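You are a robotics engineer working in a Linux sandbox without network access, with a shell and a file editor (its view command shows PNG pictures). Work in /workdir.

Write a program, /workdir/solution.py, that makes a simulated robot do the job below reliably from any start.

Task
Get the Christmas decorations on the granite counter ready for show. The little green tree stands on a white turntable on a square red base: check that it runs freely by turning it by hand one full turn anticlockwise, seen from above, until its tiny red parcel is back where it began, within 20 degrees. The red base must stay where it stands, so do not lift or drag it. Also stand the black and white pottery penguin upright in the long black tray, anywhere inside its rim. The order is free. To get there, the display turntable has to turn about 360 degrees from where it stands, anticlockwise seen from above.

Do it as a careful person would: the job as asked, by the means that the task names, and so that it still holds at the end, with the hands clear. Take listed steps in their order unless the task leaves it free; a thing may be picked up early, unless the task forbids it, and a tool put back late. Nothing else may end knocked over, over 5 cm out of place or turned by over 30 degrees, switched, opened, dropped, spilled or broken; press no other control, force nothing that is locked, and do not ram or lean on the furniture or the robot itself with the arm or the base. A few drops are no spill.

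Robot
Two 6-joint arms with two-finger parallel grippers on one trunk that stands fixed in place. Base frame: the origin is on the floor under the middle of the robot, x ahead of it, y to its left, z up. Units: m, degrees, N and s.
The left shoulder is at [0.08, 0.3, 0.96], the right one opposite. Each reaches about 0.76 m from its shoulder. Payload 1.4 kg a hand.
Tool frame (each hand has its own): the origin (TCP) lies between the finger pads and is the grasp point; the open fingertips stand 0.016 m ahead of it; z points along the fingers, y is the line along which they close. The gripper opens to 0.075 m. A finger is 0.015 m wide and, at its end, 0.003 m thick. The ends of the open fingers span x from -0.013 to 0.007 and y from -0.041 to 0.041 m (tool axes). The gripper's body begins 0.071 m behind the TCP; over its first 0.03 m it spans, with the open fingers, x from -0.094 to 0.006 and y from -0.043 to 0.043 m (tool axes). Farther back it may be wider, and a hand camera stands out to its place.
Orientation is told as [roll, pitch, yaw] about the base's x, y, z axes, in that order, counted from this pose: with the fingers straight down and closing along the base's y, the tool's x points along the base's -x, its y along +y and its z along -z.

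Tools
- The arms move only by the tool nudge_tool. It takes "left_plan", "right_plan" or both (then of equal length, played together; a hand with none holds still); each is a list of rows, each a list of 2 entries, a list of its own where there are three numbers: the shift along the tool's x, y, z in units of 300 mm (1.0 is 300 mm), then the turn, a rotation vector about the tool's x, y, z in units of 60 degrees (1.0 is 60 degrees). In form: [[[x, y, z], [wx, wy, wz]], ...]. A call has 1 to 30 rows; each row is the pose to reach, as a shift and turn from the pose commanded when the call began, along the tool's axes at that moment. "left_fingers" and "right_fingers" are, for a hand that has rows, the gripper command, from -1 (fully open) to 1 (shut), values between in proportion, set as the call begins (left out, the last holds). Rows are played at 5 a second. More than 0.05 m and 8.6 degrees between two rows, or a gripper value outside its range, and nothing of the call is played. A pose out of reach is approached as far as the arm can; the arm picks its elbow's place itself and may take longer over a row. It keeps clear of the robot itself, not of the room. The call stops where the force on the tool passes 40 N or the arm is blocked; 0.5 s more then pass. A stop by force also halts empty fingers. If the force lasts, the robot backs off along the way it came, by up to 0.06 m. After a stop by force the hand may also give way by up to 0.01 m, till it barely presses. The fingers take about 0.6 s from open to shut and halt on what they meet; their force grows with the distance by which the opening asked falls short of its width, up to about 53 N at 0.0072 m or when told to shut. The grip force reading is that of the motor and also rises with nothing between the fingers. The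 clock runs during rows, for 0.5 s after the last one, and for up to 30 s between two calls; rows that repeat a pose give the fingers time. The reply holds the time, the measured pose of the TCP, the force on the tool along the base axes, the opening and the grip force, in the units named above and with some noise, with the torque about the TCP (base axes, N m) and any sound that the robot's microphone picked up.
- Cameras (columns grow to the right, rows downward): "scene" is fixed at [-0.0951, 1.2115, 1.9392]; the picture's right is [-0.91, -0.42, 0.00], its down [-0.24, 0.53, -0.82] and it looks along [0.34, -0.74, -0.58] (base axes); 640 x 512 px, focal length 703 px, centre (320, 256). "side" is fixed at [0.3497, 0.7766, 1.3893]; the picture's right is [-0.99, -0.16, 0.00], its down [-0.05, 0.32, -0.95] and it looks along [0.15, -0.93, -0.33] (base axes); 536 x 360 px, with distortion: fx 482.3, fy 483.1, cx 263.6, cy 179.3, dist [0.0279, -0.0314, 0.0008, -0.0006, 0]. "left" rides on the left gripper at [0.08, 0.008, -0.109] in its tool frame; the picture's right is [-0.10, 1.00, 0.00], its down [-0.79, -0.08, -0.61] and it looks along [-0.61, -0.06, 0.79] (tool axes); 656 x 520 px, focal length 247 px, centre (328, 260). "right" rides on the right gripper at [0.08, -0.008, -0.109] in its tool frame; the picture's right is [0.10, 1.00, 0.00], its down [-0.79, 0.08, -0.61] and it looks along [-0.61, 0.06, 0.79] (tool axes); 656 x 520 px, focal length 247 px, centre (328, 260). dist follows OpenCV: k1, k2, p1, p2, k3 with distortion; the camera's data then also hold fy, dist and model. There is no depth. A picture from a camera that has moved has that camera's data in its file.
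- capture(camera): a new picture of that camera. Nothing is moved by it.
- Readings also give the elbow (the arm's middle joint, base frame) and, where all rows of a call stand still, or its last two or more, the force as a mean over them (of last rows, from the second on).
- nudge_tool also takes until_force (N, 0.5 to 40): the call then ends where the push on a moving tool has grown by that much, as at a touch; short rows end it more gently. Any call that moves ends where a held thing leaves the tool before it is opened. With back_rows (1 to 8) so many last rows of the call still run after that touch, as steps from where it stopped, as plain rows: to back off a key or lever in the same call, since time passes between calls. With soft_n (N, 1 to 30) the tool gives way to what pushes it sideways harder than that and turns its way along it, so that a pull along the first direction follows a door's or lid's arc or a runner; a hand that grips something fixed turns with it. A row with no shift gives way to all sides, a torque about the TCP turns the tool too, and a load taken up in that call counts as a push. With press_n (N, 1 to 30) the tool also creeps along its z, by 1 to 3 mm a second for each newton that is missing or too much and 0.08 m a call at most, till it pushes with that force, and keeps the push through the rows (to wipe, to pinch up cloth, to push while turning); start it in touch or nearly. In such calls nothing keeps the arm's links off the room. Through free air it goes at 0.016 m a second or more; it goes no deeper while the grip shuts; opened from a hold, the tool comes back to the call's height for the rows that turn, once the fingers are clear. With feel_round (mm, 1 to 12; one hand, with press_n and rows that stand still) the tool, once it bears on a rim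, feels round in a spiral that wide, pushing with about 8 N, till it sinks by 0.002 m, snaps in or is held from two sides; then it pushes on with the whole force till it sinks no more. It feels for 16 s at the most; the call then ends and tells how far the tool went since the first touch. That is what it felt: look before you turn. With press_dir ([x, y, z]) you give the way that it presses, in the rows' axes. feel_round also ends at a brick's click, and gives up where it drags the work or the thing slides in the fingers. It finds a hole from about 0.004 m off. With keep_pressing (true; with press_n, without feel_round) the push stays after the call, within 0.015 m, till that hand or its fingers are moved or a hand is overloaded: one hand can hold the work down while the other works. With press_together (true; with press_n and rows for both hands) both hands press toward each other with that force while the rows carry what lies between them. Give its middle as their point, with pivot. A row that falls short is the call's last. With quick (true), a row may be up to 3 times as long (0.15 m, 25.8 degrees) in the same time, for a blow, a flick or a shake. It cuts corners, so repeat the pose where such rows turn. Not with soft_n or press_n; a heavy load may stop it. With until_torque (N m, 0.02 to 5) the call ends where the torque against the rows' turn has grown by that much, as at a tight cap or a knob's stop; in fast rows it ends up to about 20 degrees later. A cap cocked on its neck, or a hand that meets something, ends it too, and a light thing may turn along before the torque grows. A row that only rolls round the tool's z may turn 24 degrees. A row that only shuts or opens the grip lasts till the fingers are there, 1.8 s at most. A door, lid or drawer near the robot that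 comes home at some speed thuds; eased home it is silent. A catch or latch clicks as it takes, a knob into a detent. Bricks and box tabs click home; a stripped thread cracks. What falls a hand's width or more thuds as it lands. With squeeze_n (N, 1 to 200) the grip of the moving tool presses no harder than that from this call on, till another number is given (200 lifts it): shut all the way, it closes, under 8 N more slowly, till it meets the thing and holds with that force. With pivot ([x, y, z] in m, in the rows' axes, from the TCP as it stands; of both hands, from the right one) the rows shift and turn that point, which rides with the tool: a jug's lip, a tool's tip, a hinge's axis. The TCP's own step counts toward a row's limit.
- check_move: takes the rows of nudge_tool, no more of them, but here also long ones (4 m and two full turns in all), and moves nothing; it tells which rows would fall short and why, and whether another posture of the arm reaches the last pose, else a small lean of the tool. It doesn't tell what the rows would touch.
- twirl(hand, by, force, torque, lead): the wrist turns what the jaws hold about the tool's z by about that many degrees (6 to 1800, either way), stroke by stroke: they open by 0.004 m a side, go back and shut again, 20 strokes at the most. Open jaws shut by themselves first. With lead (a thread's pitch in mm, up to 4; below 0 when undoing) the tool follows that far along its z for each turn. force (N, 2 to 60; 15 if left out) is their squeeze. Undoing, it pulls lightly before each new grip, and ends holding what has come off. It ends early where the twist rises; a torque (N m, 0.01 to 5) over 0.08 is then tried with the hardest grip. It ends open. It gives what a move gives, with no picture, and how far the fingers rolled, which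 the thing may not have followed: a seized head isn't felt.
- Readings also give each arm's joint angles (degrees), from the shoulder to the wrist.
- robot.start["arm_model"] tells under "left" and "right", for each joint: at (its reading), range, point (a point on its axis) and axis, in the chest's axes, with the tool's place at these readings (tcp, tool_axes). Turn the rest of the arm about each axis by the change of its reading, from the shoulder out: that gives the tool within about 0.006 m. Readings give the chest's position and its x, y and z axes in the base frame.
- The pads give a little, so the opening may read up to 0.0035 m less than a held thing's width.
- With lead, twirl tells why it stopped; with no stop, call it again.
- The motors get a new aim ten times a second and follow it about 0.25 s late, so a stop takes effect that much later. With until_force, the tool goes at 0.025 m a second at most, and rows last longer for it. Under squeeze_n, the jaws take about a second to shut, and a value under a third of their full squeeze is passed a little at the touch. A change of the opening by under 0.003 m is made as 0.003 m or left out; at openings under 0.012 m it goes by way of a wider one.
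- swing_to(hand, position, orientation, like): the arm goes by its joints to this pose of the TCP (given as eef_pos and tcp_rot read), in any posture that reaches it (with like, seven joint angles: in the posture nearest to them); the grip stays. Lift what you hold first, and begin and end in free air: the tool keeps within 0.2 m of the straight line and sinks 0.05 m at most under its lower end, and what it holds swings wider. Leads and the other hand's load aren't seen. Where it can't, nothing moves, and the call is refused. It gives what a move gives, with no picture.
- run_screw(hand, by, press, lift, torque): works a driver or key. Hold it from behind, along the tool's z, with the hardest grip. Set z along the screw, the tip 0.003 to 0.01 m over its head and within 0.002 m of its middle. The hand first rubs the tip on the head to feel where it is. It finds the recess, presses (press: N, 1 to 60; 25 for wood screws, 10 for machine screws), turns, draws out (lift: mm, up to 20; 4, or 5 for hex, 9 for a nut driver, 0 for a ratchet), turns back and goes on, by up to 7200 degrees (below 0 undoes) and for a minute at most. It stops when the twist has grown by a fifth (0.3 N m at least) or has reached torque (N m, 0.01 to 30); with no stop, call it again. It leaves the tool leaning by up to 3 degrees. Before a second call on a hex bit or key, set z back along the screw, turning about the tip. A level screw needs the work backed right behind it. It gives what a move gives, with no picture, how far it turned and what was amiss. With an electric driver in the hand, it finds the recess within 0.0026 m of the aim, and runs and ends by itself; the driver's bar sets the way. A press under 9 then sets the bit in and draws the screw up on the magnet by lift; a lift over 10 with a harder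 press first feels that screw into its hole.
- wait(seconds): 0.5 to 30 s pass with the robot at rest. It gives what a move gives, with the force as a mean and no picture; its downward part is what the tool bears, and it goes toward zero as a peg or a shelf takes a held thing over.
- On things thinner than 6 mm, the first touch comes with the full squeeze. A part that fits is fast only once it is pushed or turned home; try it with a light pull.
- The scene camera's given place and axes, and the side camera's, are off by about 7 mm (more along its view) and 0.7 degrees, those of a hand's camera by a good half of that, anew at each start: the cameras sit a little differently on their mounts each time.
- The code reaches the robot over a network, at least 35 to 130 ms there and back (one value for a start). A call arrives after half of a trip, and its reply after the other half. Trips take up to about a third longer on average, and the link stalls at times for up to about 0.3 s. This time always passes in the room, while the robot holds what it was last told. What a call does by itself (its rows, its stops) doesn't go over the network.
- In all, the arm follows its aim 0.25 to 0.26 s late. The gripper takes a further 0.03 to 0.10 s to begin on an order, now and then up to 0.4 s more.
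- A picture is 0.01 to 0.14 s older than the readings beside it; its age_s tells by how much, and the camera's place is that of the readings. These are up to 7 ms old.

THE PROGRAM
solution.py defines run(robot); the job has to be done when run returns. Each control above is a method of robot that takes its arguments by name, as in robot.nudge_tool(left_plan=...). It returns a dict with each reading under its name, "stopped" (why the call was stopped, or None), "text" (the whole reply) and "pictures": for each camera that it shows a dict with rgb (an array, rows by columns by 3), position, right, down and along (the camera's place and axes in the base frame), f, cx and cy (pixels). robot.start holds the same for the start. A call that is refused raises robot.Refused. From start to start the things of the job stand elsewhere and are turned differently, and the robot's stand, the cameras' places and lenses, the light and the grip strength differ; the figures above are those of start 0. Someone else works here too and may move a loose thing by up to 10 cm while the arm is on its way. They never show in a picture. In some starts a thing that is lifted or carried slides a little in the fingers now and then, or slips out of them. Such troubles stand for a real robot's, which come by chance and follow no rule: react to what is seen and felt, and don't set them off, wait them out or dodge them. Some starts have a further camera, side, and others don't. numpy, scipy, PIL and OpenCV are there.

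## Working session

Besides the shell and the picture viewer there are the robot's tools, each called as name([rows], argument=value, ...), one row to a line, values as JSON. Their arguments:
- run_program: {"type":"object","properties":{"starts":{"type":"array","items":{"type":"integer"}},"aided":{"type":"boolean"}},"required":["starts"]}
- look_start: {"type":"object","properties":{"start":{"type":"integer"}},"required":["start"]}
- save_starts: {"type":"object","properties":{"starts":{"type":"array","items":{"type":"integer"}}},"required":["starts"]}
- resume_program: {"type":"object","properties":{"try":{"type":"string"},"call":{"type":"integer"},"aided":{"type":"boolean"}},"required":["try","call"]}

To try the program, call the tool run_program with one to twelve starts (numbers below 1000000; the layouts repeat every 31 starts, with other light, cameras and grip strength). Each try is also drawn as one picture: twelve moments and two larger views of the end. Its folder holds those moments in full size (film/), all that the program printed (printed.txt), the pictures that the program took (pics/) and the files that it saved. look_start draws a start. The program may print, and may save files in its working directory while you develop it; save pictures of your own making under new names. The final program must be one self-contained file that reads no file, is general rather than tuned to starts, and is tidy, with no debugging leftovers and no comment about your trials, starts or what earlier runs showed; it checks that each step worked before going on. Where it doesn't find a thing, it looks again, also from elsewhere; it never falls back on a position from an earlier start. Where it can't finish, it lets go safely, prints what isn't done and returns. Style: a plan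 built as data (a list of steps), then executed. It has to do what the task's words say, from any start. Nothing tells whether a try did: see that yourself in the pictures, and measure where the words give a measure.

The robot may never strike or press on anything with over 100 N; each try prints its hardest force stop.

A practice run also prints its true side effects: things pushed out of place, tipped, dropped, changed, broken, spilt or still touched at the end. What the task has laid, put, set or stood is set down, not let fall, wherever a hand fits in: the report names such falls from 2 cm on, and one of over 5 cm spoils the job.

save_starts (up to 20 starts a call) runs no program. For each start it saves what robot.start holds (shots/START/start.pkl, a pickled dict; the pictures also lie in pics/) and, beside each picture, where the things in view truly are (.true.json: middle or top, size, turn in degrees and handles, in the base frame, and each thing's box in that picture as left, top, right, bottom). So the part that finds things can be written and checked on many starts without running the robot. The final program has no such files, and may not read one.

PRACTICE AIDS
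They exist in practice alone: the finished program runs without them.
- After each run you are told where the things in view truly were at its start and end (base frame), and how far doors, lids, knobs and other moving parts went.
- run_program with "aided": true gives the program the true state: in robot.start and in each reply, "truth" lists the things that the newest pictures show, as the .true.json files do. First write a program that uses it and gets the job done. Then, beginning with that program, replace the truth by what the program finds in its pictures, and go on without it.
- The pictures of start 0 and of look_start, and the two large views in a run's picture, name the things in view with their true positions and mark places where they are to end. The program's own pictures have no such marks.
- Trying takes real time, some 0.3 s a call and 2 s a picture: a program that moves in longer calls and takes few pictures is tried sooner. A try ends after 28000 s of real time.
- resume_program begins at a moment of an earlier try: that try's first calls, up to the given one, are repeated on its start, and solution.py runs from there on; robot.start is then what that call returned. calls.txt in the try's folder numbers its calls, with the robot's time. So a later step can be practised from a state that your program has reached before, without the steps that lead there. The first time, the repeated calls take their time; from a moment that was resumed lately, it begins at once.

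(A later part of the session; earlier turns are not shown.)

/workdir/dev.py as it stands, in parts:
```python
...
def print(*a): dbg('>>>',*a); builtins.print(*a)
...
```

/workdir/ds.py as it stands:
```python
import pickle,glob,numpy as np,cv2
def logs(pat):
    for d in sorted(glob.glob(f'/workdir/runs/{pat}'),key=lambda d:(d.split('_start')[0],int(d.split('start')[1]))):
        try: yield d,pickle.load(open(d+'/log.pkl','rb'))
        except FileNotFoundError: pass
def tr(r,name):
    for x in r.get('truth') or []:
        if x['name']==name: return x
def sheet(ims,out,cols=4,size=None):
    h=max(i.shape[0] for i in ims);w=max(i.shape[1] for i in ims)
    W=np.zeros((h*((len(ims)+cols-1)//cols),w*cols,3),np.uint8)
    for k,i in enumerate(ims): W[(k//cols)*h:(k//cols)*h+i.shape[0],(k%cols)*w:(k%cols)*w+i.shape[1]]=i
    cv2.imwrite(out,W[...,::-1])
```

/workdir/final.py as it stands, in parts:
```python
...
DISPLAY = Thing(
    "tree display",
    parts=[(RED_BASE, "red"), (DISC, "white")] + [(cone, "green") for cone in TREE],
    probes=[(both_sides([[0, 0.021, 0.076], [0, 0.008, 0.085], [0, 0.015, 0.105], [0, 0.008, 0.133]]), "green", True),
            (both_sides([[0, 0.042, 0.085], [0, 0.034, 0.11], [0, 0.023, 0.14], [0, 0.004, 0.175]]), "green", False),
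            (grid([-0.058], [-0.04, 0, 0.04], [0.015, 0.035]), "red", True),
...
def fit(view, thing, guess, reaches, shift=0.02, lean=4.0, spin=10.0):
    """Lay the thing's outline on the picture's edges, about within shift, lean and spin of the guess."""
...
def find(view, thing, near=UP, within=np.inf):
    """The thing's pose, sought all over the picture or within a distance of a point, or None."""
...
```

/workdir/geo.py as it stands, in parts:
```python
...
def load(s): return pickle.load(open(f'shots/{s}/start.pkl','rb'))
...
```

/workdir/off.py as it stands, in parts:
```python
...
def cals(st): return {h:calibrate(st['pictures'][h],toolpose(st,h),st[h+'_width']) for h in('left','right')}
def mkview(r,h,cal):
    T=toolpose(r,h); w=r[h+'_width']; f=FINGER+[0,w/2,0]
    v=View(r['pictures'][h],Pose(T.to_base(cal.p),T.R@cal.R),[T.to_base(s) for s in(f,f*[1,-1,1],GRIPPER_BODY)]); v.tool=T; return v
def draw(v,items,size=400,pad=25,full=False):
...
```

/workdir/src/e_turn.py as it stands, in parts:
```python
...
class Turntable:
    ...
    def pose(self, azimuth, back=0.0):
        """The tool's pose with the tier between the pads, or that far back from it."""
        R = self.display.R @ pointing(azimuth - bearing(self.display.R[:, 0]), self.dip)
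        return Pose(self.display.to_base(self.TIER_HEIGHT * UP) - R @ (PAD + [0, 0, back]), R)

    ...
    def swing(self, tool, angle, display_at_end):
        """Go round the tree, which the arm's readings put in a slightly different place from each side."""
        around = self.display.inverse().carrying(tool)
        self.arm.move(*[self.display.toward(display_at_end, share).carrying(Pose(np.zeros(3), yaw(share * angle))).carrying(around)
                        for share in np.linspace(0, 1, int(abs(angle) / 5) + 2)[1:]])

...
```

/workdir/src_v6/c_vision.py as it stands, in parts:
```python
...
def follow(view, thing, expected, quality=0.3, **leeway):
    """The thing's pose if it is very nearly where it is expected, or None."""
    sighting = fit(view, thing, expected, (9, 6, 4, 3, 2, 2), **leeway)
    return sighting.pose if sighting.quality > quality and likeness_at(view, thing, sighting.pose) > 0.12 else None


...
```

run_program(starts=[36,38,41,48,52,55,56,57,60,61], aided=true)

```text
start 36: the program ran to its end; ended at 235 s after 82 calls; force stops 0; side effects: none; picture: runs/024_start36/film.png
truly, at the start (base frame, m): display turntable middle [0.55, 0.257, 1.014], turned to 0.0 degrees (shut 0.0, open 360.0); pottery penguin middle [0.683, -0.006, 0.994], turned -171.0 degrees; black tray top [0.55, -0.057, 0.938], turned -90.0 degrees; left stocking holder middle [0.245, -0.49, 0.893], turned -90.0 degrees; turning display switch middle [0.545, 0.321, 0.958], slid to 0.0 (shut 0.0, open 0.01); turning tree display middle [0.55, 0.258, 0.959], turned -90.0 degrees; stocking loop middle [0.21, -0.491, 0.844], turned -91.0 degrees; long black tray middle [0.55, -0.057, 0.945], turned -90.0 degrees; tall cookie tin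 middle [0.6, 0.503, 1.048], turned -90.0 degrees; left christmas stocking middle [0.212, -0.488, 0.558], its own corners [[0.249, -0.392, 0.457], [0.196, -0.53, 0.342], [0.167, -0.602, 0.735], [0.212, -0.488, 0.821]], 20% lying open; near cupboard left door middle [0.493, 0.448, 0.509], turned to 0.0 degrees (shut 0.0, open 88.0); near cupboard right door middle [0.493, -0.07, 0.509], turned to 0.0 degrees (shut 0.0, open 88.0)
truly, at the end (base frame, m): display turntable middle [0.55, 0.259, 1.014], turned to 362.6 degrees (shut 0.0, open 360.0); pottery penguin middle [0.55, 0.051, 0.998], turned -172.0 degrees; black tray top [0.55, -0.057, 0.938], turned -90.0 degrees; turning tree display middle [0.549, 0.259, 0.959], turned -89.0 degrees; turning display switch middle [0.543, 0.322, 0.958], slid to 0.0 (shut 0.0, open 0.01); long black tray middle [0.55, -0.057, 0.945], turned -90.0 degrees; left stocking holder middle [0.245, -0.49, 0.893], turned -90.0 degrees; stocking loop middle [0.21, -0.491, 0.844], turned -91.0 degrees; tall cookie tin middle [0.6, 0.503, 1.048], turned -90.0 degrees; cookie tin lid middle [0.6, 0.503, 1.155], turned -90.0 degrees
truly, parts that move: display turntable turns from 0 (shut) to 360 (open) degrees: 0 at the start, -0.1 to 362.6 on the way, 362.6 at the end; turning display switch slides from 0 (shut) to 10 (open) mm: 0 at the start, 0 to 0 on the way, 0 at the end; near cupboard left door turns from 0 (shut) to 88 (open) degrees: 0 at the start, 0 to 0 on the way, 0 at the end; near cupboard right door turns from 0 (shut) to 88 (open) degrees: 0 at the start, 0 to 0 on the way, 0 at the end
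The turntable has turned by 362 degrees; its base is 1 mm from where it stood.
The penguin stands in the tray, 1 mm from its middle line.

start 38: the program ran to its end; ended at 289 s after 99 calls; force stops 0; side effects: none; picture: runs/024_start38/film.png
truly, at the start (base frame, m): display turntable middle [0.6, 0.079, 1.014], turned to 0.0 degrees (shut 0.0, open 360.0); pottery penguin middle [0.727, -0.164, 0.994], turned -98.0 degrees; black tray top [0.6, -0.235, 0.938], turned -90.0 degrees; long black tray middle [0.6, -0.235, 0.945], turned -90.0 degrees; turning display switch middle [0.595, 0.143, 0.958], slid to 0.0 (shut 0.0, open 0.01); tall cookie tin middle [0.65, 0.325, 1.048], turned -90.0 degrees; turning tree display middle [0.6, 0.08, 0.959], turned -90.0 degrees; left stocking holder middle [0.295, -0.64, 0.893], turned -90.0 degrees; stocking loop middle [0.26, -0.641, 0.844], turned -91.0 degrees; cookie tin lid middle [0.65, 0.325, 1.155], turned -90.0 degrees; near cupboard left door middle [0.543, 0.298, 0.509], turned to 0.0 degrees (shut 0.0, open 88.0); near cupboard right door middle [0.543, -0.22, 0.509], turned to 0.0 degrees (shut 0.0, open 88.0)
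truly, at the end (base frame, m): display turntable middle [0.598, 0.08, 1.014], turned to 360.6 degrees (shut 0.0, open 360.0); pottery penguin middle [0.597, -0.122, 0.998], turned -83.0 degrees; black tray top [0.6, -0.235, 0.938], turned -90.0 degrees; long black tray middle [0.6, -0.235, 0.945], turned -90.0 degrees; tall cookie tin middle [0.65, 0.325, 1.048], turned -90.0 degrees; turning tree display middle [0.598, 0.081, 0.959], turned -91.0 degrees; cookie tin lid middle [0.65, 0.325, 1.155], turned -90.0 degrees; left stocking holder middle [0.295, -0.64, 0.893], turned -90.0 degrees
truly, parts that move: display turntable turns from 0 (shut) to 360 (open) degrees: 0 at the start, 0 to 360.6 on the way, 360.6 at the end; turning display switch slides from 0 (shut) to 10 (open) mm: 0 at the start, 0 to 0 on the way, 0 at the end; near cupboard left door turns from 0 (shut) to 88 (open) degrees: 0 at the start, 0 to 0 on the way, 0 at the end; near cupboard right door turns from 0 (shut) to 88 (open) degrees: 0 at the start, 0 to 0 on the way, 0 at the end
The turntable has turned by 360 degrees; its base is 3 mm from where it stood.
Approach: the penguin is no longer where it stood.
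The penguin stands in the tray, 3 mm from its middle line.

start 41: the program ran to its end; ended at 256 s after 94 calls; force stops 0; side effects: none; picture: runs/024_start41/film.png
truly, at the start (base frame, m): display turntable middle [0.55, 0.268, 1.014], turned to 0.0 degrees (shut 0.0, open 360.0); pottery penguin middle [0.686, -0.007, 0.994], turned 142.0 degrees; black tray top [0.545, -0.06, 0.938], turned -94.0 degrees; left stocking holder middle [0.245, -0.49, 0.893], turned -90.0 degrees; turning display switch middle [0.545, 0.332, 0.958], slid to 0.0 (shut 0.0, open 0.01); turning tree display middle [0.55, 0.269, 0.959], turned -90.0 degrees; stocking loop middle [0.21, -0.491, 0.844], turned -91.0 degrees; long black tray middle [0.545, -0.06, 0.945], turned -94.0 degrees; tall cookie tin middle [0.6, 0.514, 1.048], turned -90.0 degrees; left christmas stocking middle [0.212, -0.488, 0.558], its own corners [[0.249, -0.392, 0.457], [0.196, -0.53, 0.342], [0.167, -0.602, 0.735], [0.212, -0.488, 0.821]], 20% lying open; near cupboard left door middle [0.493, 0.448, 0.509], turned to 0.0 degrees (shut 0.0, open 88.0)
truly, at the end (base frame, m): display turntable middle [0.551, 0.266, 1.014], turned to 362.3 degrees (shut 0.0, open 360.0); pottery penguin middle [0.56, 0.031, 0.998], turned 141.0 degrees; black tray top [0.545, -0.06, 0.938], turned -94.0 degrees; turning tree display middle [0.551, 0.267, 0.959], turned -89.0 degrees; turning display switch middle [0.545, 0.329, 0.958], slid to 0.0 (shut 0.0, open 0.01); long black tray middle [0.545, -0.06, 0.945], turned -94.0 degrees; left stocking holder middle [0.245, -0.49, 0.893], turned -90.0 degrees; stocking loop middle [0.21, -0.491, 0.844], turned -91.0 degrees; tall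 cookie tin middle [0.6, 0.514, 1.048], turned -90.0 degrees; cookie tin lid middle [0.6, 0.514, 1.155], turned -90.0 degrees
truly, parts that move: display turntable turns from 0 (shut) to 360 (open) degrees: 0 at the start, 0 to 362.3 on the way, 362.3 at the end; turning display switch slides from 0 (shut) to 10 (open) mm: 0 at the start, 0 to 0 on the way, 0 at the end; near cupboard left door turns from 0 (shut) to 88 (open) degrees: 0 at the start, 0 to 0 on the way, 0 at the end
The turntable has turned by 361 degrees; its base is 3 mm from where it stood.
The penguin stands in the tray, 8 mm from its middle line.

start 48: the program ran to its end; ended at 231 s after 82 calls; force stops 0; side effects: none; picture: runs/024_start48/film.png
truly, at the start (base frame, m): display turntable middle [0.55, 0.177, 1.014], turned to 0.0 degrees (shut 0.0, open 360.0); pottery penguin middle [0.648, -0.118, 0.994], turned -120.0 degrees; black tray top [0.55, -0.137, 0.938], turned -90.0 degrees; left stocking holder middle [0.245, -0.54, 0.893], turned -90.0 degrees; turning display switch middle [0.545, 0.241, 0.958], slid to 0.0 (shut 0.0, open 0.01); stocking loop middle [0.21, -0.541, 0.844], turned -91.0 degrees; turning tree display middle [0.55, 0.178, 0.959], turned -90.0 degrees; long black tray middle [0.55, -0.137, 0.945], turned -90.0 degrees; tall cookie tin middle [0.6, 0.423, 1.048], turned -90.0 degrees; left christmas stocking middle [0.212, -0.538, 0.558], its own corners [[0.249, -0.442, 0.457], [0.196, -0.58, 0.342], [0.167, -0.652, 0.735], [0.212, -0.538, 0.821]], 20% lying open; cookie tin lid middle [0.6, 0.423, 1.155], turned -90.0 degrees; near cupboard left door middle [0.493, 0.398, 0.509], turned to 0.0 degrees (shut 0.0, open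 88.0)
truly, at the end (base frame, m): display turntable middle [0.546, 0.178, 1.014], turned to 361.3 degrees (shut 0.0, open 360.0); pottery penguin middle [0.55, -0.142, 0.998], turned -119.0 degrees; black tray top [0.55, -0.137, 0.938], turned -90.0 degrees; turning display switch middle [0.542, 0.241, 0.958], slid to 0.0 (shut 0.0, open 0.01); turning tree display middle [0.545, 0.178, 0.959], turned -91.0 degrees; long black tray middle [0.55, -0.137, 0.945], turned -90.0 degrees; tall cookie tin middle [0.6, 0.423, 1.048], turned -90.0 degrees; left stocking holder middle [0.245, -0.54, 0.893], turned -90.0 degrees; cookie tin lid middle [0.6, 0.423, 1.155], turned -90.0 degrees
truly, parts that move: display turntable turns from 0 (shut) to 360 (open) degrees: 0 at the start, 0 to 361.3 on the way, 361.3 at the end; turning display switch slides from 0 (shut) to 10 (open) mm: 0 at the start, 0 to 0 on the way, 0 at the end; near cupboard left door turns from 0 (shut) to 88 (open) degrees: 0 at the start, 0 to 0 on the way, 0 at the end
The turntable has turned by 361 degrees; its base is 8 mm from where it stood.
The penguin stands in the tray, 1 mm from its middle line.

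start 52: the program ran to its end; ended at 236 s after 82 calls; force stops 0; side effects: none; picture: runs/024_start52/film.png
truly, at the start (base frame, m): display turntable middle [0.6, 0.153, 1.014], turned to 0.0 degrees (shut 0.0, open 360.0); pottery penguin middle [0.729, -0.127, 0.994], turned 21.0 degrees; black tray top [0.6, -0.161, 0.938], turned -90.0 degrees; turning display switch middle [0.595, 0.217, 0.958], slid to 0.0 (shut 0.0, open 0.01); long black tray middle [0.6, -0.161, 0.945], turned -90.0 degrees; turning tree display middle [0.6, 0.154, 0.959], turned -90.0 degrees; tall cookie tin middle [0.65, 0.399, 1.048], turned -90.0 degrees; cookie tin lid middle [0.65, 0.399, 1.155], turned -90.0 degrees; near cupboard left door middle [0.543, 0.298, 0.509], turned to 0.0 degrees (shut 0.0, open 88.0); near cupboard right door middle [0.543, -0.22, 0.509], turned to 0.0 degrees (shut 0.0, open 88.0)
truly, at the end (base frame, m): display turntable middle [0.6, 0.154, 1.014], turned to 360.6 degrees (shut 0.0, open 360.0); pottery penguin middle [0.61, -0.156, 0.998], turned 22.0 degrees; black tray top [0.6, -0.161, 0.938], turned -90.0 degrees; turning display switch middle [0.595, 0.217, 0.958], slid to -0.0 (shut 0.0, open 0.01); long black tray middle [0.6, -0.161, 0.945], turned -90.0 degrees; turning tree display middle [0.599, 0.154, 0.959], turned -90.0 degrees; tall cookie tin middle [0.65, 0.399, 1.048], turned -90.0 degrees; cookie tin lid middle [0.65, 0.399, 1.155], turned -90.0 degrees
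truly, parts that move: display turntable turns from 0 (shut) to 360 (open) degrees: 0 at the start, -0.4 to 360.6 on the way, 360.6 at the end; turning display switch slides from 0 (shut) to 10 (open) mm: 0 at the start, 0 to 0 on the way, -0 at the end; near cupboard left door turns from 0 (shut) to 88 (open) degrees: 0 at the start, 0 to 0 on the way, 0 at the end; near cupboard right door turns from 0 (shut) to 88 (open) degrees: 0 at the start, 0 to 0 on the way, 0 at the end
The turntable has turned by 361 degrees; its base is 2 mm from where it stood.
The penguin stands in the tray, 6 mm from its middle line.

start 55: the program ran to its end; ended at 229 s after 83 calls; force stops 0; side effects: none; picture: runs/024_start55/film.png
truly, at the start (base frame, m): display turntable middle [0.58, 0.179, 1.014], turned to -0.0 degrees (shut 0.0, open 360.0); pottery penguin middle [0.708, -0.114, 0.994], turned -166.0 degrees; turning display switch middle [0.575, 0.243, 0.958], slid to -0.0 (shut 0.0, open 0.01); long black tray middle [0.58, -0.135, 0.945], turned -90.0 degrees; turning tree display middle [0.58, 0.18, 0.959], turned -90.0 degrees; tall cookie tin middle [0.63, 0.425, 1.048], turned -90.0 degrees; large pine cone middle [0.445, -0.535, 1.011], turned -90.0 degrees; cookie tin lid middle [0.63, 0.425, 1.155], turned -90.0 degrees; left christmas stocking middle [0.262, -0.488, 0.558], its own corners [[0.299, -0.392, 0.457], [0.246, -0.53, 0.342], [0.217, -0.602, 0.735], [0.262, -0.488, 0.821]], 20% lying open; television power button middle [0.573, -0.53, 1.119], slid to -0.0 (shut 0.0, open 0.002); near cupboard left door middle [0.543, 0.448, 0.509], turned to 0.0 degrees (shut 0.0, open 88.0); near cupboard right door middle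 [0.543, -0.07, 0.509], turned to 0.0 degrees (shut 0.0, open 88.0)
truly, at the end (base frame, m): display turntable middle [0.579, 0.179, 1.014], turned to 359.9 degrees (shut 0.0, open 360.0); pottery penguin middle [0.578, -0.156, 0.998], turned -167.0 degrees; turning display switch middle [0.575, 0.243, 0.958], slid to 0.0 (shut 0.0, open 0.01); long black tray middle [0.58, -0.135, 0.945], turned -90.0 degrees; turning tree display middle [0.579, 0.18, 0.959], turned -91.0 degrees; left stocking holder middle [0.295, -0.49, 0.893], turned -90.0 degrees; stocking loop middle [0.26, -0.491, 0.844], turned -91.0 degrees; large pine cone middle [0.445, -0.535, 1.011], turned -90.0 degrees; tall cookie tin middle [0.63, 0.425, 1.048], turned -90.0 degrees; cookie tin lid middle [0.63, 0.425, 1.155], turned -90.0 degrees; television power button middle [0.573, -0.53, 1.119], slid to -0.0 (shut 0.0, open 0.002)
truly, parts that move: display turntable turns from 0 (shut) to 360 (open) degrees: -0 at the start, -0 to 359.9 on the way, 359.9 at the end; turning display switch slides from 0 (shut) to 10 (open) mm: -0 at the start, -0 to -0 on the way, 0 at the end; television power button slides from 0 (shut) to 2 (open) mm: -0 at the start, -0 to -0 on the way, -0 at the end; near cupboard left door turns from 0 (shut) to 88 (open) degrees: 0 at the start, 0 to 0 on the way, 0 at the end; near cupboard right door turns from 0 (shut) to 88 (open) degrees: 0 at the start, 0 to 0 on the way, 0 at the end
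The turntable has turned by 360 degrees; its base is 2 mm from where it stood.
The penguin stands in the tray, 6 mm from its middle line.

start 56: the program ran to its end; ended at 239 s after 90 calls; force stops 0; side effects: none; picture: runs/024_start56/film.png
truly, at the start (base frame, m): display turntable middle [0.6, 0.156, 1.014], turned to 0.0 degrees (shut 0.0, open 360.0); pottery penguin middle [0.739, -0.152, 0.994], turned 169.0 degrees; black tray top [0.6, -0.158, 0.938], turned -90.0 degrees; turning display switch middle [0.595, 0.22, 0.958], slid to 0.0 (shut 0.0, open 0.01); long black tray middle [0.6, -0.158, 0.945], turned -90.0 degrees; turning tree display middle [0.6, 0.157, 0.959], turned -90.0 degrees; tall cookie tin middle [0.65, 0.402, 1.048], turned -90.0 degrees; stocking loop middle [0.26, -0.641, 0.844], turned -91.0 degrees; cookie tin lid middle [0.65, 0.402, 1.155], turned -90.0 degrees; large pine cone middle [0.445, -0.685, 1.011], turned -90.0 degrees; near cupboard left door middle [0.543, 0.298, 0.509], turned to 0.0 degrees (shut 0.0, open 88.0); near cupboard right door middle [0.543, -0.22, 0.509], turned to 0.0 degrees (shut 0.0, open 88.0)
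truly, at the end (base frame, m): display turntable middle [0.599, 0.157, 1.014], turned to 359.3 degrees (shut 0.0, open 360.0); pottery penguin middle [0.61, -0.15, 0.998], turned 168.0 degrees; black tray top [0.6, -0.158, 0.938], turned -90.0 degrees; turning display switch middle [0.594, 0.221, 0.958], slid to 0.0 (shut 0.0, open 0.01); long black tray middle [0.6, -0.158, 0.945], turned -90.0 degrees; turning tree display middle [0.599, 0.157, 0.959], turned -91.0 degrees; tall cookie tin middle [0.65, 0.402, 1.048], turned -90.0 degrees; cookie tin lid middle [0.65, 0.402, 1.155], turned -90.0 degrees
truly, parts that move: display turntable turns from 0 (shut) to 360 (open) degrees: 0 at the start, -0.1 to 359.4 on the way, 359.3 at the end; turning display switch slides from 0 (shut) to 10 (open) mm: 0 at the start, 0 to 0 on the way, 0 at the end; near cupboard left door turns from 0 (shut) to 88 (open) degrees: 0 at the start, 0 to 0 on the way, 0 at the end; near cupboard right door turns from 0 (shut) to 88 (open) degrees: 0 at the start, 0 to 0 on the way, 0 at the end
The turntable has turned by 359 degrees; its base is 2 mm from where it stood.
The penguin stands in the tray, 7 mm from its middle line.

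start 57: the program ran to its end; ended at 321 s after 100 calls; force stops 0; side effects: none; picture: runs/024_start57/film.png
truly, at the start (base frame, m): display turntable middle [0.6, 0.331, 1.014], turned to 0.0 degrees (shut 0.0, open 360.0); pottery penguin middle [0.738, -0.011, 0.994], turned -157.0 degrees; black tray top [0.59, 0.008, 0.938], turned -89.0 degrees; turning tree display middle [0.6, 0.332, 0.959], turned -90.0 degrees; turning display switch middle [0.595, 0.395, 0.958], slid to 0.0 (shut 0.0, open 0.01); left stocking holder middle [0.295, -0.49, 0.893], turned -90.0 degrees; stocking loop middle [0.26, -0.491, 0.844], turned -91.0 degrees; long black tray middle [0.59, 0.008, 0.945], turned -89.0 degrees; tall cookie tin middle [0.65, 0.577, 1.048], turned -90.0 degrees; left christmas stocking middle [0.262, -0.488, 0.558], its own corners [[0.299, -0.392, 0.457], [0.246, -0.53, 0.342], [0.217, -0.602, 0.735], [0.262, -0.488, 0.821]], 20% lying open; near cupboard left door middle [0.543, 0.448, 0.509], turned to 0.0 degrees (shut 0.0, open 88.0); near cupboard right door middle [0.543, -0.07, 0.509], turned to 0.0 degrees (shut 0.0, open 88.0)
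truly, at the end (base frame, m): display turntable middle [0.599, 0.33, 1.014], turned to 364.9 degrees (shut 0.0, open 360.0); pottery penguin middle [0.813, 0.025, 0.994], turned -153.0 degrees; black tray top [0.59, 0.008, 0.938], turned -89.0 degrees; left stocking holder middle [0.295, -0.49, 0.893], turned -90.0 degrees; turning tree display middle [0.598, 0.331, 0.959], turned -91.0 degrees; turning display switch middle [0.595, 0.394, 0.958], slid to 0.0 (shut 0.0, open 0.01); stocking loop middle [0.26, -0.491, 0.844], turned -91.0 degrees; long black tray middle [0.59, 0.008, 0.945], turned -89.0 degrees
truly, parts that move: display turntable turns from 0 (shut) to 360 (open) degrees: 0 at the start, 0 to 364.9 on the way, 364.9 at the end; turning display switch slides from 0 (shut) to 10 (open) mm: 0 at the start, 0 to 0 on the way, 0 at the end; near cupboard left door turns from 0 (shut) to 88 (open) degrees: 0 at the start, 0 to 0 on the way, 0 at the end; near cupboard right door turns from 0 (shut) to 88 (open) degrees: 0 at the start, 0 to 0 on the way, 0 at the end
The turntable has turned by 365 degrees; its base is 3 mm from where it stood.
Approach: the penguin is no longer where it stood.
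Survey: the penguin is out of reach.
Survey: the penguin is out of reach.
Survey: the penguin is out of reach.
Survey: the penguin is out of reach.
Survey: the penguin is out of reach.
Survey: the penguin is out of reach.
Survey: the penguin is out of reach.
Not done: stand the penguin in the tray.

start 60: the program ran to its end; ended at 232 s after 88 calls; force stops 0; side effects: none; picture: runs/024_start60/film.png
truly, at the start (base frame, m): display turntable middle [0.55, 0.236, 1.014], turned to 0.0 degrees (shut 0.0, open 360.0); pottery penguin middle [0.648, -0.06, 0.994], turned -120.0 degrees; black tray top [0.55, -0.078, 0.938], turned -90.0 degrees; left stocking holder middle [0.245, -0.49, 0.893], turned -90.0 degrees; turning display switch middle [0.545, 0.3, 0.958], slid to 0.0 (shut 0.0, open 0.01); turning tree display middle [0.55, 0.237, 0.959], turned -90.0 degrees; stocking loop middle [0.21, -0.491, 0.844], turned -91.0 degrees; long black tray middle [0.55, -0.078, 0.945], turned -90.0 degrees; tall cookie tin middle [0.6, 0.482, 1.048], turned -90.0 degrees; left christmas stocking middle [0.212, -0.488, 0.558], its own corners [[0.249, -0.392, 0.457], [0.196, -0.53, 0.342], [0.167, -0.602, 0.735], [0.212, -0.488, 0.821]], 20% lying open; cookie tin lid middle [0.6, 0.482, 1.155], turned -90.0 degrees; near cupboard left door middle [0.493, 0.448, 0.509], turned to 0.0 degrees (shut 0.0, open 88.0)
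truly, at the end (base frame, m): display turntable middle [0.548, 0.238, 1.014], turned to 359.4 degrees (shut 0.0, open 360.0); pottery penguin middle [0.549, -0.08, 0.998], turned -120.0 degrees; black tray top [0.55, -0.078, 0.938], turned -90.0 degrees; turning display switch middle [0.542, 0.301, 0.958], slid to 0.0 (shut 0.0, open 0.01); turning tree display middle [0.548, 0.238, 0.959], turned -89.0 degrees; long black tray middle [0.55, -0.078, 0.945], turned -90.0 degrees; left stocking holder middle [0.245, -0.49, 0.893], turned -90.0 degrees; stocking loop middle [0.21, -0.491, 0.844], turned -91.0 degrees; tall cookie tin middle [0.6, 0.482, 1.048], turned -90.0 degrees; cookie tin lid middle [0.6, 0.482, 1.155], turned -90.0 degrees
truly, parts that move: display turntable turns from 0 (shut) to 360 (open) degrees: 0 at the start, 0 to 359.4 on the way, 359.4 at the end; turning display switch slides from 0 (shut) to 10 (open) mm: 0 at the start, 0 to 0 on the way, 0 at the end; near cupboard left door turns from 0 (shut) to 88 (open) degrees: 0 at the start, 0 to 0 on the way, 0 at the end
The turntable has turned by 358 degrees; its base is 2 mm from where it stood.
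The penguin stands in the tray, 2 mm from its middle line.

start 61: the program ran to its end; ended at 270 s after 94 calls; force stops 0; side effects: none; picture: runs/024_start61/film.png
truly, at the start (base frame, m): display turntable middle [0.55, 0.232, 1.014], turned to 0.0 degrees (shut 0.0, open 360.0); pottery penguin middle [0.67, -0.129, 0.994], turned 80.0 degrees; black tray top [0.55, -0.082, 0.938], turned -90.0 degrees; left stocking holder middle [0.245, -0.49, 0.893], turned -90.0 degrees; turning display switch middle [0.545, 0.296, 0.958], slid to 0.0 (shut 0.0, open 0.01); turning tree display middle [0.55, 0.233, 0.959], turned -90.0 degrees; stocking loop middle [0.21, -0.491, 0.844], turned -91.0 degrees; long black tray middle [0.55, -0.082, 0.945], turned -90.0 degrees; tall cookie tin middle [0.6, 0.478, 1.048], turned -90.0 degrees; left christmas stocking middle [0.212, -0.488, 0.558], its own corners [[0.249, -0.392, 0.457], [0.196, -0.53, 0.342], [0.167, -0.602, 0.735], [0.212, -0.488, 0.821]], 20% lying open; cookie tin lid middle [0.6, 0.478, 1.155], turned -90.0 degrees; near cupboard left door middle [0.493, 0.448, 0.509], turned to 0.0 degrees (shut 0.0, open 88.0)
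truly, at the end (base frame, m): display turntable middle [0.55, 0.232, 1.014], turned to 363.0 degrees (shut 0.0, open 360.0); pottery penguin middle [0.555, -0.188, 0.998], turned 80.0 degrees; black tray top [0.55, -0.082, 0.938], turned -90.0 degrees; turning display switch middle [0.545, 0.296, 0.958], slid to 0.0 (shut 0.0, open 0.01); turning tree display middle [0.549, 0.233, 0.959], turned -90.0 degrees; long black tray middle [0.55, -0.082, 0.945], turned -90.0 degrees; left stocking holder middle [0.245, -0.49, 0.893], turned -90.0 degrees; stocking loop middle [0.21, -0.491, 0.844], turned -91.0 degrees; tall cookie tin middle [0.6, 0.478, 1.048], turned -90.0 degrees; cookie tin lid middle [0.6, 0.478, 1.155], turned -90.0 degrees
truly, parts that move: display turntable turns from 0 (shut) to 360 (open) degrees: 0 at the start, 0 to 363 on the way, 363 at the end; turning display switch slides from 0 (shut) to 10 (open) mm: 0 at the start, 0 to 0 on the way, 0 at the end; near cupboard left door turns from 0 (shut) to 88 (open) degrees: 0 at the start, 0 to 0 on the way, 0 at the end
The turntable has turned by 363 degrees; its base is 3 mm from where it stood.
Approach: the penguin is no longer where it stood.
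The penguin stands in the tray, 1 mm from its middle line.
```

```bash
cd /workdir; grep "turn_round\|reach_tree\|TURNED\|tree display" runs/024_start48/out.txt | head -60 | cut -c1-200
```

```text
    find tree display: [0.565  0.1789 0.9531] tilt 5 q 0.95 l 0.71 tier in tool [-88.9 -41.3 170.1] | true [0.55, 0.178, 0.959] -90.0 0
#4 t=10.2 reach_tree/bring l at [0.4512 0.143  1.1481] dip 33 az 22 lag [-1.4  0.6 -0.1] [-0.5  0.1 -0.2] F [-2.3, 3.3, -3.4] w 0.0748 g 0.0 el 66.9 
    find tree display: [0.5608 0.1639 0.9494] tilt 6 q 0.97 l 0.80 tier in tool [  5.   -9.1 126.1] | true [0.55, 0.178, 0.959] -90.0 0
#6 t=14.0 reach_tree l at [0.5042 0.1538 1.1098] dip 32 az 21 lag [-1.5 -0.6  5.9] [-0.3 -0.8  0. ] F [-0.6, -0.1, 2.1] w 0.0748 g 0.0 el 74.1 
    follow tree display: [0.5599 0.1675 0.947 ] tilt 6 q 0.97 l 0.67 tier in tool [ 3.4  4.6 61.8] | true [0.55, 0.178, 0.959] -90.0 0
#8 t=17.0 reach_tree l at [0.5453 0.174  1.0777] dip 32 az 21 lag [-2.5 -0.3  5.7] [-0.4 -0.6  0.1] F [-0.5, 0.1, 0.9] w 0.0748 g 0.0 el 76.3 
    follow tree display: [0.5585 0.1686 0.9452] tilt 5 q 0.93 l 0.54 tier in tool [2.4 0.8 6.4] | true [0.55, 0.178, 0.959] -90.0 0
    TURNED 0.0 true 0.0 base [0.55, 0.178, 0.959] 0
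#10 t=22.1 turn_round/stroke/swing l at [0.547  0.1776 1.0714] dip 30 az -47 lag [-0.4 -0.1  1.3] [ 0.  -0.2  0.3] F [-6.4, -0.6, -4.9] w 0.0748 g 0.0 el 82.4 
    follow tree display: [0.5474 0.1756 0.9434] tilt 2 q 0.60 l 0.54 tier in tool [-2.6  0.6  5.6] | true [0.55, 0.178, 0.959] -90.0 0
#12 t=27.2 turn_round/stroke/pinch l at [0.5473 0.1784 1.072 ] dip 29 az -47 lag [-0.1  0.7  1.9] [ 0.1 -0.4  0.2] F [-4.0, -0.6, -0.3] w 0.0356 g 13.0 el 82.3 
    follow tree display: [0.5471 0.1755 0.9438] tilt 2 q 0.60 l 0.48 tier in tool [-2.5 -0.6  5.8] | true [0.55, 0.178, 0.959] -90.0 0
#14 t=32.5 turn_round/stroke/swing l at [0.5435 0.1733 1.0743] dip 25 az 22 lag [ 0.6 -0.5  1.9] [ 0.1 -0.2 -0.9] F [-2.6, 1.8, -2.2] w 0.0354 g 12.6 el 86.6 
#15 t=34.6 turn_round/stroke l at [0.5424 0.1732 1.074 ] dip 25 az 22 lag [-0.5 -0.6  1.6] [-0.4  0.  -0.5] F [-3.8, 3.0, -2.5] w 0.075 g 0.0 el 86.3 
    follow tree display: [0.5533 0.1649 0.9457] tilt 6 q 0.94 l 0.54 tier in tool [ 0.7 -0.5  1.6] | true [0.547, 0.178, 0.959] -91.0 0
    TURNED 67.5 true 71.5 base [0.547, 0.178, 0.959] 0
#17 t=39.8 turn_round/stroke/swing l at [0.5399 0.1738 1.0708] dip 29 az -48 lag [-2.2 -1.2  0.2] [-0.2 -0.3  0.3] F [-5.4, -0.9, -1.9] w 0.075 g 0.1 el 84.6 
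    follow tree display: [0.5434 0.1755 0.9435] tilt 2 q 0.59 l 0.54 tier in tool [-2.7  6.3  4.7] | true [0.547, 0.178, 0.959] -91.0 0
#19 t=42.1 turn_round/stroke/pinch l at [0.5455 0.1778 1.0723] dip 29 az -48 lag [-1.4 -1.3  1.6] [-0.2 -0.3  0.3] F [-5.0, 0.1, -3.7] w 0.075 g 0.0 el 82.7 
#20 t=46.8 turn_round/stroke/pinch l at [0.5452 0.1777 1.073 ] dip 29 az -48 lag [-1.7 -1.4  2.3] [-0.2 -0.2 -0.1] F [-2.1, -0.5, 0.1] w 0.0356 g 12.1 el 82.1 
    follow tree display: [0.5457 0.1747 0.9421] tilt 2 q 0.94 l 0.48 tier in tool [3.6 0.  0.5] | true [0.547, 0.178, 0.959] -91.0 0
#22 t=51.9 turn_round/stroke/swing l at [0.5467 0.175  1.0757] dip 29 az 23 lag [-3.3 -1.6  0. ] [-0.1  0.2 -1. ] F [-5.0, 3.3, -1.6] w 0.0356 g 12.1 el 79.4 
#23 t=54.0 turn_round/stroke l at [0.5467 0.1755 1.076 ] dip 28 az 23 lag [-3.3 -1.1  0.3] [-0.   0.1 -0.7] F [-3.8, 2.8, -2.0] w 0.075 g 0.1 el 79.4 
    follow tree display: [0.5552 0.1667 0.9453] tilt 6 q 0.98 l 0.54 tier in tool [ 4.  -0.3  0.3] | true [0.547, 0.178, 0.959] -91.0 0
    TURNED 142.2 true 144.8 base [0.547, 0.178, 0.959] 0
#25 t=59.6 turn_round/stroke/swing l at [0.5415 0.1761 1.0718] dip 29 az -47 lag [-2.4 -0.   1.6] [ 0.  -0.3  0.1] F [-4.8, -0.9, -1.6] w 0.075 g 0.2 el 83.8 
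    follow tree display: [0.5443 0.1757 0.9436] tilt 2 q 0.63 l 0.54 tier in tool [-2.5  3.7  6.1] | true [0.547, 0.178, 0.959] -91.0 0
#27 t=62.0 turn_round/stroke/pinch l at [0.5439 0.1782 1.0722] dip 29 az -47 lag [-2.8 -0.4  1.9] [ 0.1 -0.2  0.2] F [-4.7, -1.3, -2.4] w 0.075 g 0.2 el 82.9 
#28 t=66.5 turn_round/stroke/pinch l at [0.5449 0.1787 1.0718] dip 29 az -48 lag [-1.8  0.1  1.5] [-0.1 -0.2 -0. ] F [-1.4, -0.8, 0.6] w 0.0356 g 11.9 el 82.6 
    follow tree display: [0.5462 0.1746 0.9423] tilt 2 q 0.92 l 0.48 tier in tool [ 1.7 -0.   1. ] | true [0.547, 0.178, 0.959] -91.0 0
#30 t=71.7 turn_round/stroke/swing l at [0.5457 0.1747 1.0743] dip 29 az 23 lag [-3.2 -1.3  0.1] [-0.2  0.3 -0.9] F [-5.5, 3.6, -1.8] w 0.0356 g 11.9 el 79.1 
#31 t=73.8 turn_round/stroke l at [0.5457 0.1753 1.0745] dip 29 az 24 lag [-3.2 -0.7  0.3] [-0.2  0.2 -0.6] F [-3.8, 3.0, -2.9] w 0.0744 g 0.0 el 79.1 
    follow tree display: [0.5552 0.167  0.9452] tilt 6 q 0.94 l 0.54 tier in tool [ 2.3 -0.4  0.8] | true [0.547, 0.178, 0.959] -91.0 0
    TURNED 215.9 true 217.6 base [0.547, 0.178, 0.959] 0
#33 t=79.3 turn_round/stroke/swing l at [0.5425 0.1765 1.0716] dip 29 az -47 lag [-1.5  0.1  1.6] [ 0.1 -0.2  0.4] F [-4.9, -0.2, -2.2] w 0.0744 g 0.0 el 83.9 
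    follow tree display: [0.5446 0.1757 0.9438] tilt 2 q 0.61 l 0.36 tier in tool [-2.7  2.8  5.5] | true [0.547, 0.178, 0.959] -91.0 0
#35 t=81.7 turn_round/stroke/pinch l at [0.5448 0.1781 1.0721] dip 29 az -47 lag [-1.3 -0.3  2. ] [ 0.1 -0.2  0.4] F [-5.0, -0.9, -2.0] w 0.0744 g 0.2 el 83.1 
#36 t=86.1 turn_round/stroke/pinch l at [0.5453 0.1781 1.0729] dip 29 az -47 lag [-0.8 -0.3  2.8] [-0.  -0.3  0.2] F [0.7, -0.9, 1.8] w 0.0356 g 10.6 el 82.9 
    follow tree display: [0.5447 0.1755 0.944 ] tilt 2 q 0.58 l 0.32 tier in tool [-1.7 -0.5  5.9] | true [0.547, 0.178, 0.959] -91.0 0
#38 t=91.2 turn_round/stroke/swing l at [0.5432 0.1741 1.0747] dip 25 az 23 lag [-0.1  0.2  1.5] [ 0.  -0.2 -0.6] F [-4.2, 2.4, -2.3] w 0.0356 g 9.5 el 86.5 
#39 t=93.2 turn_round/stroke l at [0.5432 0.1741 1.0748] dip 25 az 23 lag [-0.1  0.2  1.6] [-0.  -0.2 -0.6] F [0.3, 0.8, -0.6] w 0.075 g 0.0 el 86.5 
    follow tree display: [0.5523 0.1657 0.9457] tilt 6 q 0.93 l 0.54 tier in tool [2.1 0.3 0.4] | true [0.546, 0.178, 0.959] -91.0 0
    TURNED 286.3 true 288.3 base [0.546, 0.178, 0.959] 0
#41 t=98.7 turn_round/stroke/swing l at [0.5393 0.1754 1.0724] dip 29 az -48 lag [-1.8 -0.4  1.8] [ 0.2 -0.3  0.6] F [-3.6, -0.6, -1.8] w 0.075 g 0.1 el 83.9 
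    follow tree display: [0.5427 0.1764 0.9438] tilt 2 q 0.59 l 0.54 tier in tool [-1.8  5.4  5.6] | true [0.546, 0.178, 0.959] -91.0 0
#43 t=101.1 turn_round/stroke/pinch l at [0.5436 0.1786 1.0716] dip 29 az -48 lag [-1.6 -0.7  0.9] [ 0.2 -0.2  0.6] F [-4.6, -0.9, -2.2] w 0.075 g 0.1 el 82.7 
#44 t=105.7 turn_round/stroke/pinch l at [0.5437 0.1784 1.0715] dip 29 az -49 lag [-1.5 -0.9  0.8] [ 0.1 -0.1  0. ] F [-0.8, -0.8, 0.2] w 0.0356 g 12.5 el 82.2 
    follow tree display: [0.543  0.176  0.9435] tilt 2 q 0.57 l 0.48 tier in tool [-2.5 -0.6  5.5] | true [0.546, 0.178, 0.959] -91.0 0
#46 t=110.8 turn_round/stroke/swing l at [0.5424 0.1739 1.0742] dip 25 az 22 lag [-0.9  0.   1.9] [ 0.  -0.1 -1.3] F [-1.4, 1.8, -1.1] w 0.0356 g 11.8 el 87.2 
#47 t=112.9 turn_round/stroke l at [0.5421 0.1741 1.0739] dip 25 az 23 lag [-1.2  0.2  1.6] [-0.1 -0.2 -0.3] F [-3.8, 3.0, -2.0] w 0.075 g 0.1 el 86.7 
    follow tree display: [0.5517 0.1654 0.9459] tilt 6 q 0.91 l 0.54 tier in tool [ 1.2 -0.2 -0. ] | true [0.545, 0.178, 0.959] -91.0 0
    TURNED 361.3 true 361.3 base [0.545, 0.178, 0.959] 0
    find tree display: [0.5426 0.1758 0.9168] tilt 1 q 0.97 l 0.72 tier in tool [-94.4 304.5 234.8] | true [0.545, 0.178, 0.959] -91.0 0
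    find tree display: [0.5441 0.1734 0.9168] tilt 1 q 0.95 l 0.64 tier in tool [-86.8 313.5 225.1] | true [0.545, 0.178, 0.959] -91.0 0
```

```bash
cd /workdir && grep -h "follow tree display" runs/02[34]_*/out.txt | awk '{for(i=1;i<=NF;i++) if($i=="q") print int($(i+1)*10)}' | sort -n | uniq -c; grep -h "follow penguin" runs/02[34]_*/out.txt | awk '{f=0;for(i=1;i<=NF;i++) if($i=="q") {print int($(i+1)*10);f=1}; if(!f) print -1}' | sort -n | uniq -c
cat > w1.py <<'E'
from off import *
import pickle
d='runs/024_start48/'
st=pickle.load(open(d+'start.pkl','rb')); cal=cals(st); L=pickle.load(open(d+'log.pkl','rb'))
ims=[]
prev=None
for step,h,r,n in L:
    if n in (9,11):
        v=mkview(r,h,cal[h])
        if prev is None: prev=find(v,DISPLAY); p=prev; ims.append(draw(v,[(DISPLAY,p)],500))
        else:
            s=fit(v,DISPLAY,prev,(9,6,4,3,2,2)); print(s.pose.p,s.quality); ims.append(draw(v,[(DISPLAY,s.pose)],500))
            for rs in ((14,10,7,5,3,2,2),(20,14,10,7,5,3,2,2),(9,9,6,6,4,4,3,2,2)):
                s2=fit(v,DISPLAY,prev,rs); print(rs,s2.pose.p,s2.quality)
            s2=fit(v,DISPLAY,s.pose,(14,10,7,5,3,2,2)); print(s2.pose.p,s2.quality)
            p=find(v,DISPLAY,prev.p,.025); print(p.p,fit(v,DISPLAY,p,(2,)).quality); ims.append(draw(v,[(DISPLAY,p)],500))
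cv2.imwrite('pics/w1.png',np.hstack(ims)[...,::-1])
E
python w1.py
```

```text
      4 5
      4 6
      6 8
    236 9
      3 10
     11 -1
      1 3
      3 4
      6 5
     12 6
     32 7
     28 8
     12 9
[0.5474 0.1756 0.9434] 0.6036446469248291
(14, 10, 7, 5, 3, 2, 2) [0.5474 0.1756 0.9434] 0.6036446469248291
(20, 14, 10, 7, 5, 3, 2, 2) [0.5489 0.1745 0.9422] 0.9326086956521739
(9, 9, 6, 6, 4, 4, 3, 2, 2) [0.5474 0.1756 0.9434] 0.6059225512528473
[0.5489 0.1745 0.9422] 0.9326086956521739
[0.549  0.1744 0.9422] 0.9353448275862069
```

View /workdir/pics/w1.png

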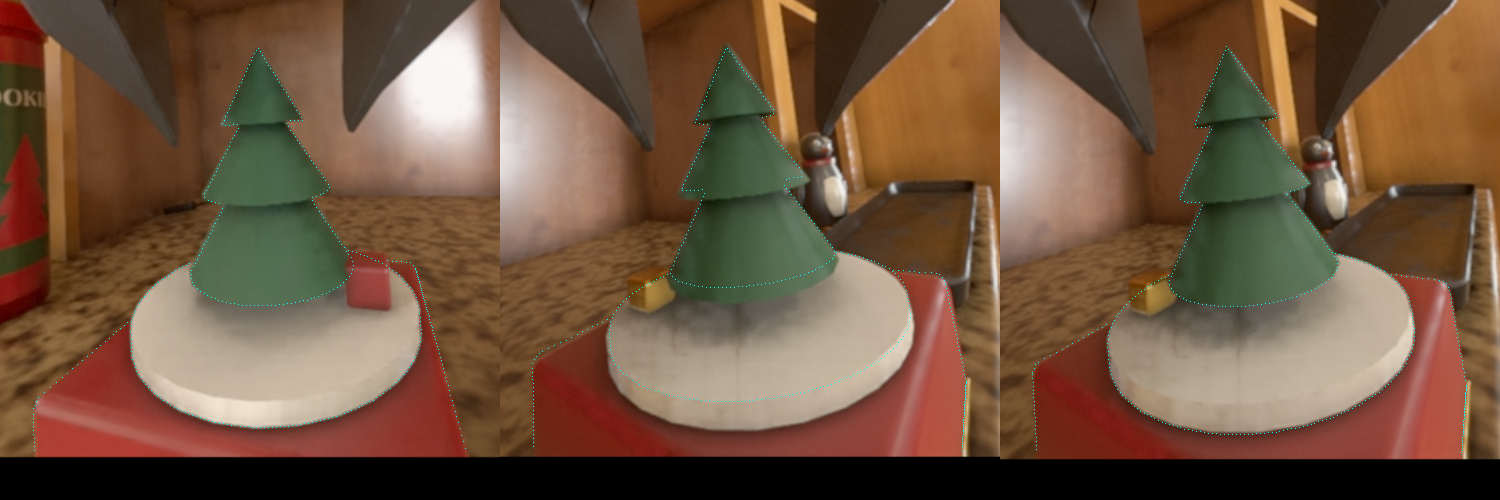

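```bash
cd /workdir && python - <<'E'
p='src/c_vision.py'; s=open(p).read()
s=s.replace("""    sighting = fit(view, thing, expected, (9, 6, 4, 3, 2, 2), **leeway)
""","""    sighting = max((fit(view, thing, expected, wide + (9, 6, 4, 3, 2, 2), **leeway) for wide in ((), (20, 14))),
                   key=lambda s: s.quality)
""")
open(p,'w').write(s)
E
grep "turn_round\|reach_tree\|TURNED\|tree display" runs/023_start26/out.txt | head -36 | cut -c1-200
```

```text
    find tree display: [0.5984 0.3357 0.9179] tilt 3 q 0.97 l 1.00 tier in tool [-85.1 109.2 221.3] | true [0.6, 0.332, 0.959] -90.0 0
#4 t=10.3 reach_tree/bring l at [0.5223 0.2561 1.1197] dip 35 az 43 lag [-0.9  0.9  2.2] [-0.3 -0.5 -0.4] F [-4.1, 2.0, -3.3] w 0.075 g 0.1 el 52.4 
    find tree display: [0.5907 0.3396 0.925 ] tilt 5 q 0.98 l 0.77 tier in tool [ -6.8   5.1 129. ] | true [0.6, 0.332, 0.959] -90.0 0
#6 t=13.1 reach_tree l at [0.5631 0.301  1.0858] dip 36 az 45 lag [-3.2 -0.8  2.8] [ 0.1 -0.2  0.2] F [-4.6, 0.9, -3.3] w 0.075 g 0.0 el 51.6 
    follow tree display: [0.5913 0.3389 0.9258] tilt 5 q 0.97 l 0.80 tier in tool [-3.6 -2.4 60.3] | true [0.6, 0.332, 0.959] -90.0 0
#8 t=16.0 reach_tree l at [0.5958 0.3324 1.0562] dip 37 az 45 lag [-3.  -0.9  5.1] [ 0.1 -0.4  0.1] F [-3.2, -0.1, -1.1] w 0.075 g 0.0 el 51.2 
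    follow tree display: [0.593  0.338  0.9266] tilt 5 q 0.97 l 0.54 tier in tool [-2.1 -3.1  6.4] | true [0.6, 0.332, 0.959] -90.0 0
    TURNED 0.0 true 0.0 base [0.6, 0.332, 0.959] 0
#10 t=20.9 turn_round/stroke/swing l at [0.6001 0.3339 1.0553] dip 39 az -31 lag [-0.1 -1.9  3.2] [ 0.2 -0.2  0.1] F [-5.8, -1.8, -1.8] w 0.075 g 0.0 el 52.3 
    follow tree display: [0.6001 0.3346 0.9264] tilt 2 q 0.95 l 0.54 tier in tool [-1.8  0.4  4.4] | true [0.6, 0.332, 0.959] -90.0 0
#12 t=25.6 turn_round/stroke/pinch l at [0.5999 0.3343 1.055 ] dip 39 az -31 lag [-0.3 -1.5  2.9] [ 0.2 -0.4 -0.3] F [1.5, 0.5, 0.2] w 0.0354 g 14.4 el 52.5 
    follow tree display: [0.6004 0.3339 0.9263] tilt 2 q 0.95 l 0.48 tier in tool [-2.6 -0.3  5.2] | true [0.6, 0.332, 0.959] -90.0 0
#14 t=30.2 turn_round/stroke/swing l at [0.5981 0.3285 1.0562] dip 39 az 43 lag [ 0.  -2.4  1.2] [-0.3  0.2 -1. ] F [3.7, -0.7, 1.3] w 0.0354 g 14.2 el 45.0 
#15 t=32.6 turn_round/stroke l at [0.5979 0.3288 1.0559] dip 39 az 43 lag [-0.2 -2.1  0.9] [-0.2  0.2 -1. ] F [2.2, -0.5, 1.7] w 0.075 g 0.1 el 45.3 
    follow tree display: [0.5927 0.3355 0.9274] tilt 4 q 0.98 l 0.54 tier in tool [-2.4 -0.2  5. ] | true [0.599, 0.33, 0.959] -90.0 0
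    TURNED 67.8 true 69.4 base [0.599, 0.33, 0.959] 0
#17 t=37.6 turn_round/stroke/swing l at [0.5988 0.3319 1.0566] dip 39 az -31 lag [-1.  -1.6  3.7] [ 0.1 -0.5  0.4] F [-5.8, -1.9, -3.4] w 0.075 g 0.1 el 53.1 
    follow tree display: [0.5998 0.3328 0.9268] tilt 2 q 0.98 l 0.54 tier in tool [-1.5  1.1  5.5] | true [0.599, 0.33, 0.959] -90.0 0
#19 t=42.6 turn_round/stroke/pinch l at [0.5989 0.3327 1.0554] dip 39 az -32 lag [-0.9 -0.8  2.5] [ 0.2 -0.4 -0.5] F [1.9, 0.8, 1.2] w 0.0354 g 11.6 el 51.9 
    follow tree display: [0.5996 0.332  0.9266] tilt 2 q 0.97 l 0.48 tier in tool [-2.7 -0.3  5.3] | true [0.599, 0.33, 0.959] -90.0 0
#21 t=47.1 turn_round/stroke/swing l at [0.5972 0.3278 1.0565] dip 40 az 43 lag [-0.8 -2.9  1.4] [-0.6  0.2 -1.1] F [-3.1, -0.1, -1.1] w 0.0354 g 11.2 el 44.6 
#22 t=49.1 turn_round/stroke l at [0.5971 0.3291 1.0574] dip 39 az 43 lag [-0.9 -1.6  2.3] [-0.3  0.1 -0.9] F [-4.6, 1.0, -2.6] w 0.075 g 0.0 el 44.3 
    follow tree display: [0.5921 0.335  0.9277] tilt 4 q 1.00 l 0.54 tier in tool [-1.2 -1.1  5.3] | true [0.599, 0.33, 0.959] -91.0 0
    TURNED 138.7 true 141.4 base [0.599, 0.33, 0.959] 0
#24 t=54.0 turn_round/stroke/swing l at [0.598  0.3324 1.056 ] dip 39 az -32 lag [-1.1 -0.6  2.8] [ 0.1 -0.4  0.3] F [-3.5, -1.5, -2.0] w 0.075 g 0.0 el 52.4 
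    follow tree display: [0.599  0.332  0.9268] tilt 2 q 0.97 l 0.54 tier in tool [-2.5 -0.1  5.7] | true [0.599, 0.33, 0.959] -91.0 0
#26 t=59.1 turn_round/stroke/pinch l at [0.5991 0.3315 1.0548] dip 39 az -33 lag [-0.  -1.5  1.6] [ 0.  -0.5 -0.5] F [-0.7, 0.5, 0.7] w 0.0356 g 11.1 el 51.6 
    follow tree display: [0.5997 0.3308 0.9262] tilt 2 q 0.95 l 0.48 tier in tool [-2.8 -0.4  5.2] | true [0.599, 0.33, 0.959] -91.0 0
#28 t=63.7 turn_round/stroke/swing l at [0.5975 0.3275 1.0558] dip 39 az 43 lag [-0.4 -3.3  0.9] [-0.4  0.1 -1.4] F [-6.2, 1.4, -3.8] w 0.0354 g 10.6 el 46.3 
#29 t=65.7 turn_round/stroke l at [0.5972 0.3285 1.0563] dip 39 az 43 lag [-0.7 -2.3  1.4] [-0.3 -0.1 -0.9] F [-3.4, 0.6, -1.9] w 0.075 g 0.1 el 46.3 
    follow tree display: [0.5919 0.3346 0.9273] tilt 5 q 0.97 l 0.54 tier in tool [-1.8 -0.7  5.1] | true [0.599, 0.329, 0.959] -91.0 0
    TURNED 212.7 true 213.4 base [0.599, 0.329, 0.959] 0
#31 t=70.8 turn_round/stroke/swing l at [0.5986 0.3317 1.0561] dip 39 az -32 lag [-0.5 -1.1  3.3] [ 0.1 -0.5  0.1] F [-11.1, -3.8, -6.1] w 0.075 g 0.1 el 52.4 
    follow tree display: [0.5993 0.3314 0.9265] tilt 2 q 0.93 l 0.54 tier in tool [-1.9 -0.1  5.7] | true [0.599, 0.329, 0.959] -91.0 0
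#33 t=75.6 turn_round/stroke/pinch l at [0.5986 0.3314 1.0548] dip 39 az -33 lag [-0.5 -1.4  2. ] [-0.  -0.5 -0.3] F [2.2, 0.8, 2.7] w 0.0356 g 9.8 el 52.1 
    follow tree display: [0.5991 0.3307 0.9264] tilt 2 q 0.91 l 0.48 tier in tool [-2.8 -0.5  5. ] | true [0.599, 0.329, 0.959] -91.0 0
```

```bash
cd /workdir && sed -i 's/        self.arm.move(\*\[self.display.toward/        self.arm.steer(*[self.display.toward/; s/^                        for share in np.linspace(0, 1, int(abs(angle)/                         for share in np.linspace(0, 1, int(abs(angle)/' src/e_turn.py && cat > x7.py <<'E'


_plan=make_plan
def make_plan(cell): return [_plan(cell)[0]._replace(tries=2)]
E
sh mk.sh x7.py; grep -n "steer" src/e_turn.py
```

```text
27:        self.arm.steer(*[self.display.toward(display_at_end, share).carrying(Pose(np.zeros(3), yaw(share * angle))).carrying(around)
111:            self.arm.steer(self.arm.tool.shifted(0.045 * UP - 0.08 * heading(bearing(self.arm.tool.R[:, 2]))), pace=0.015)
```

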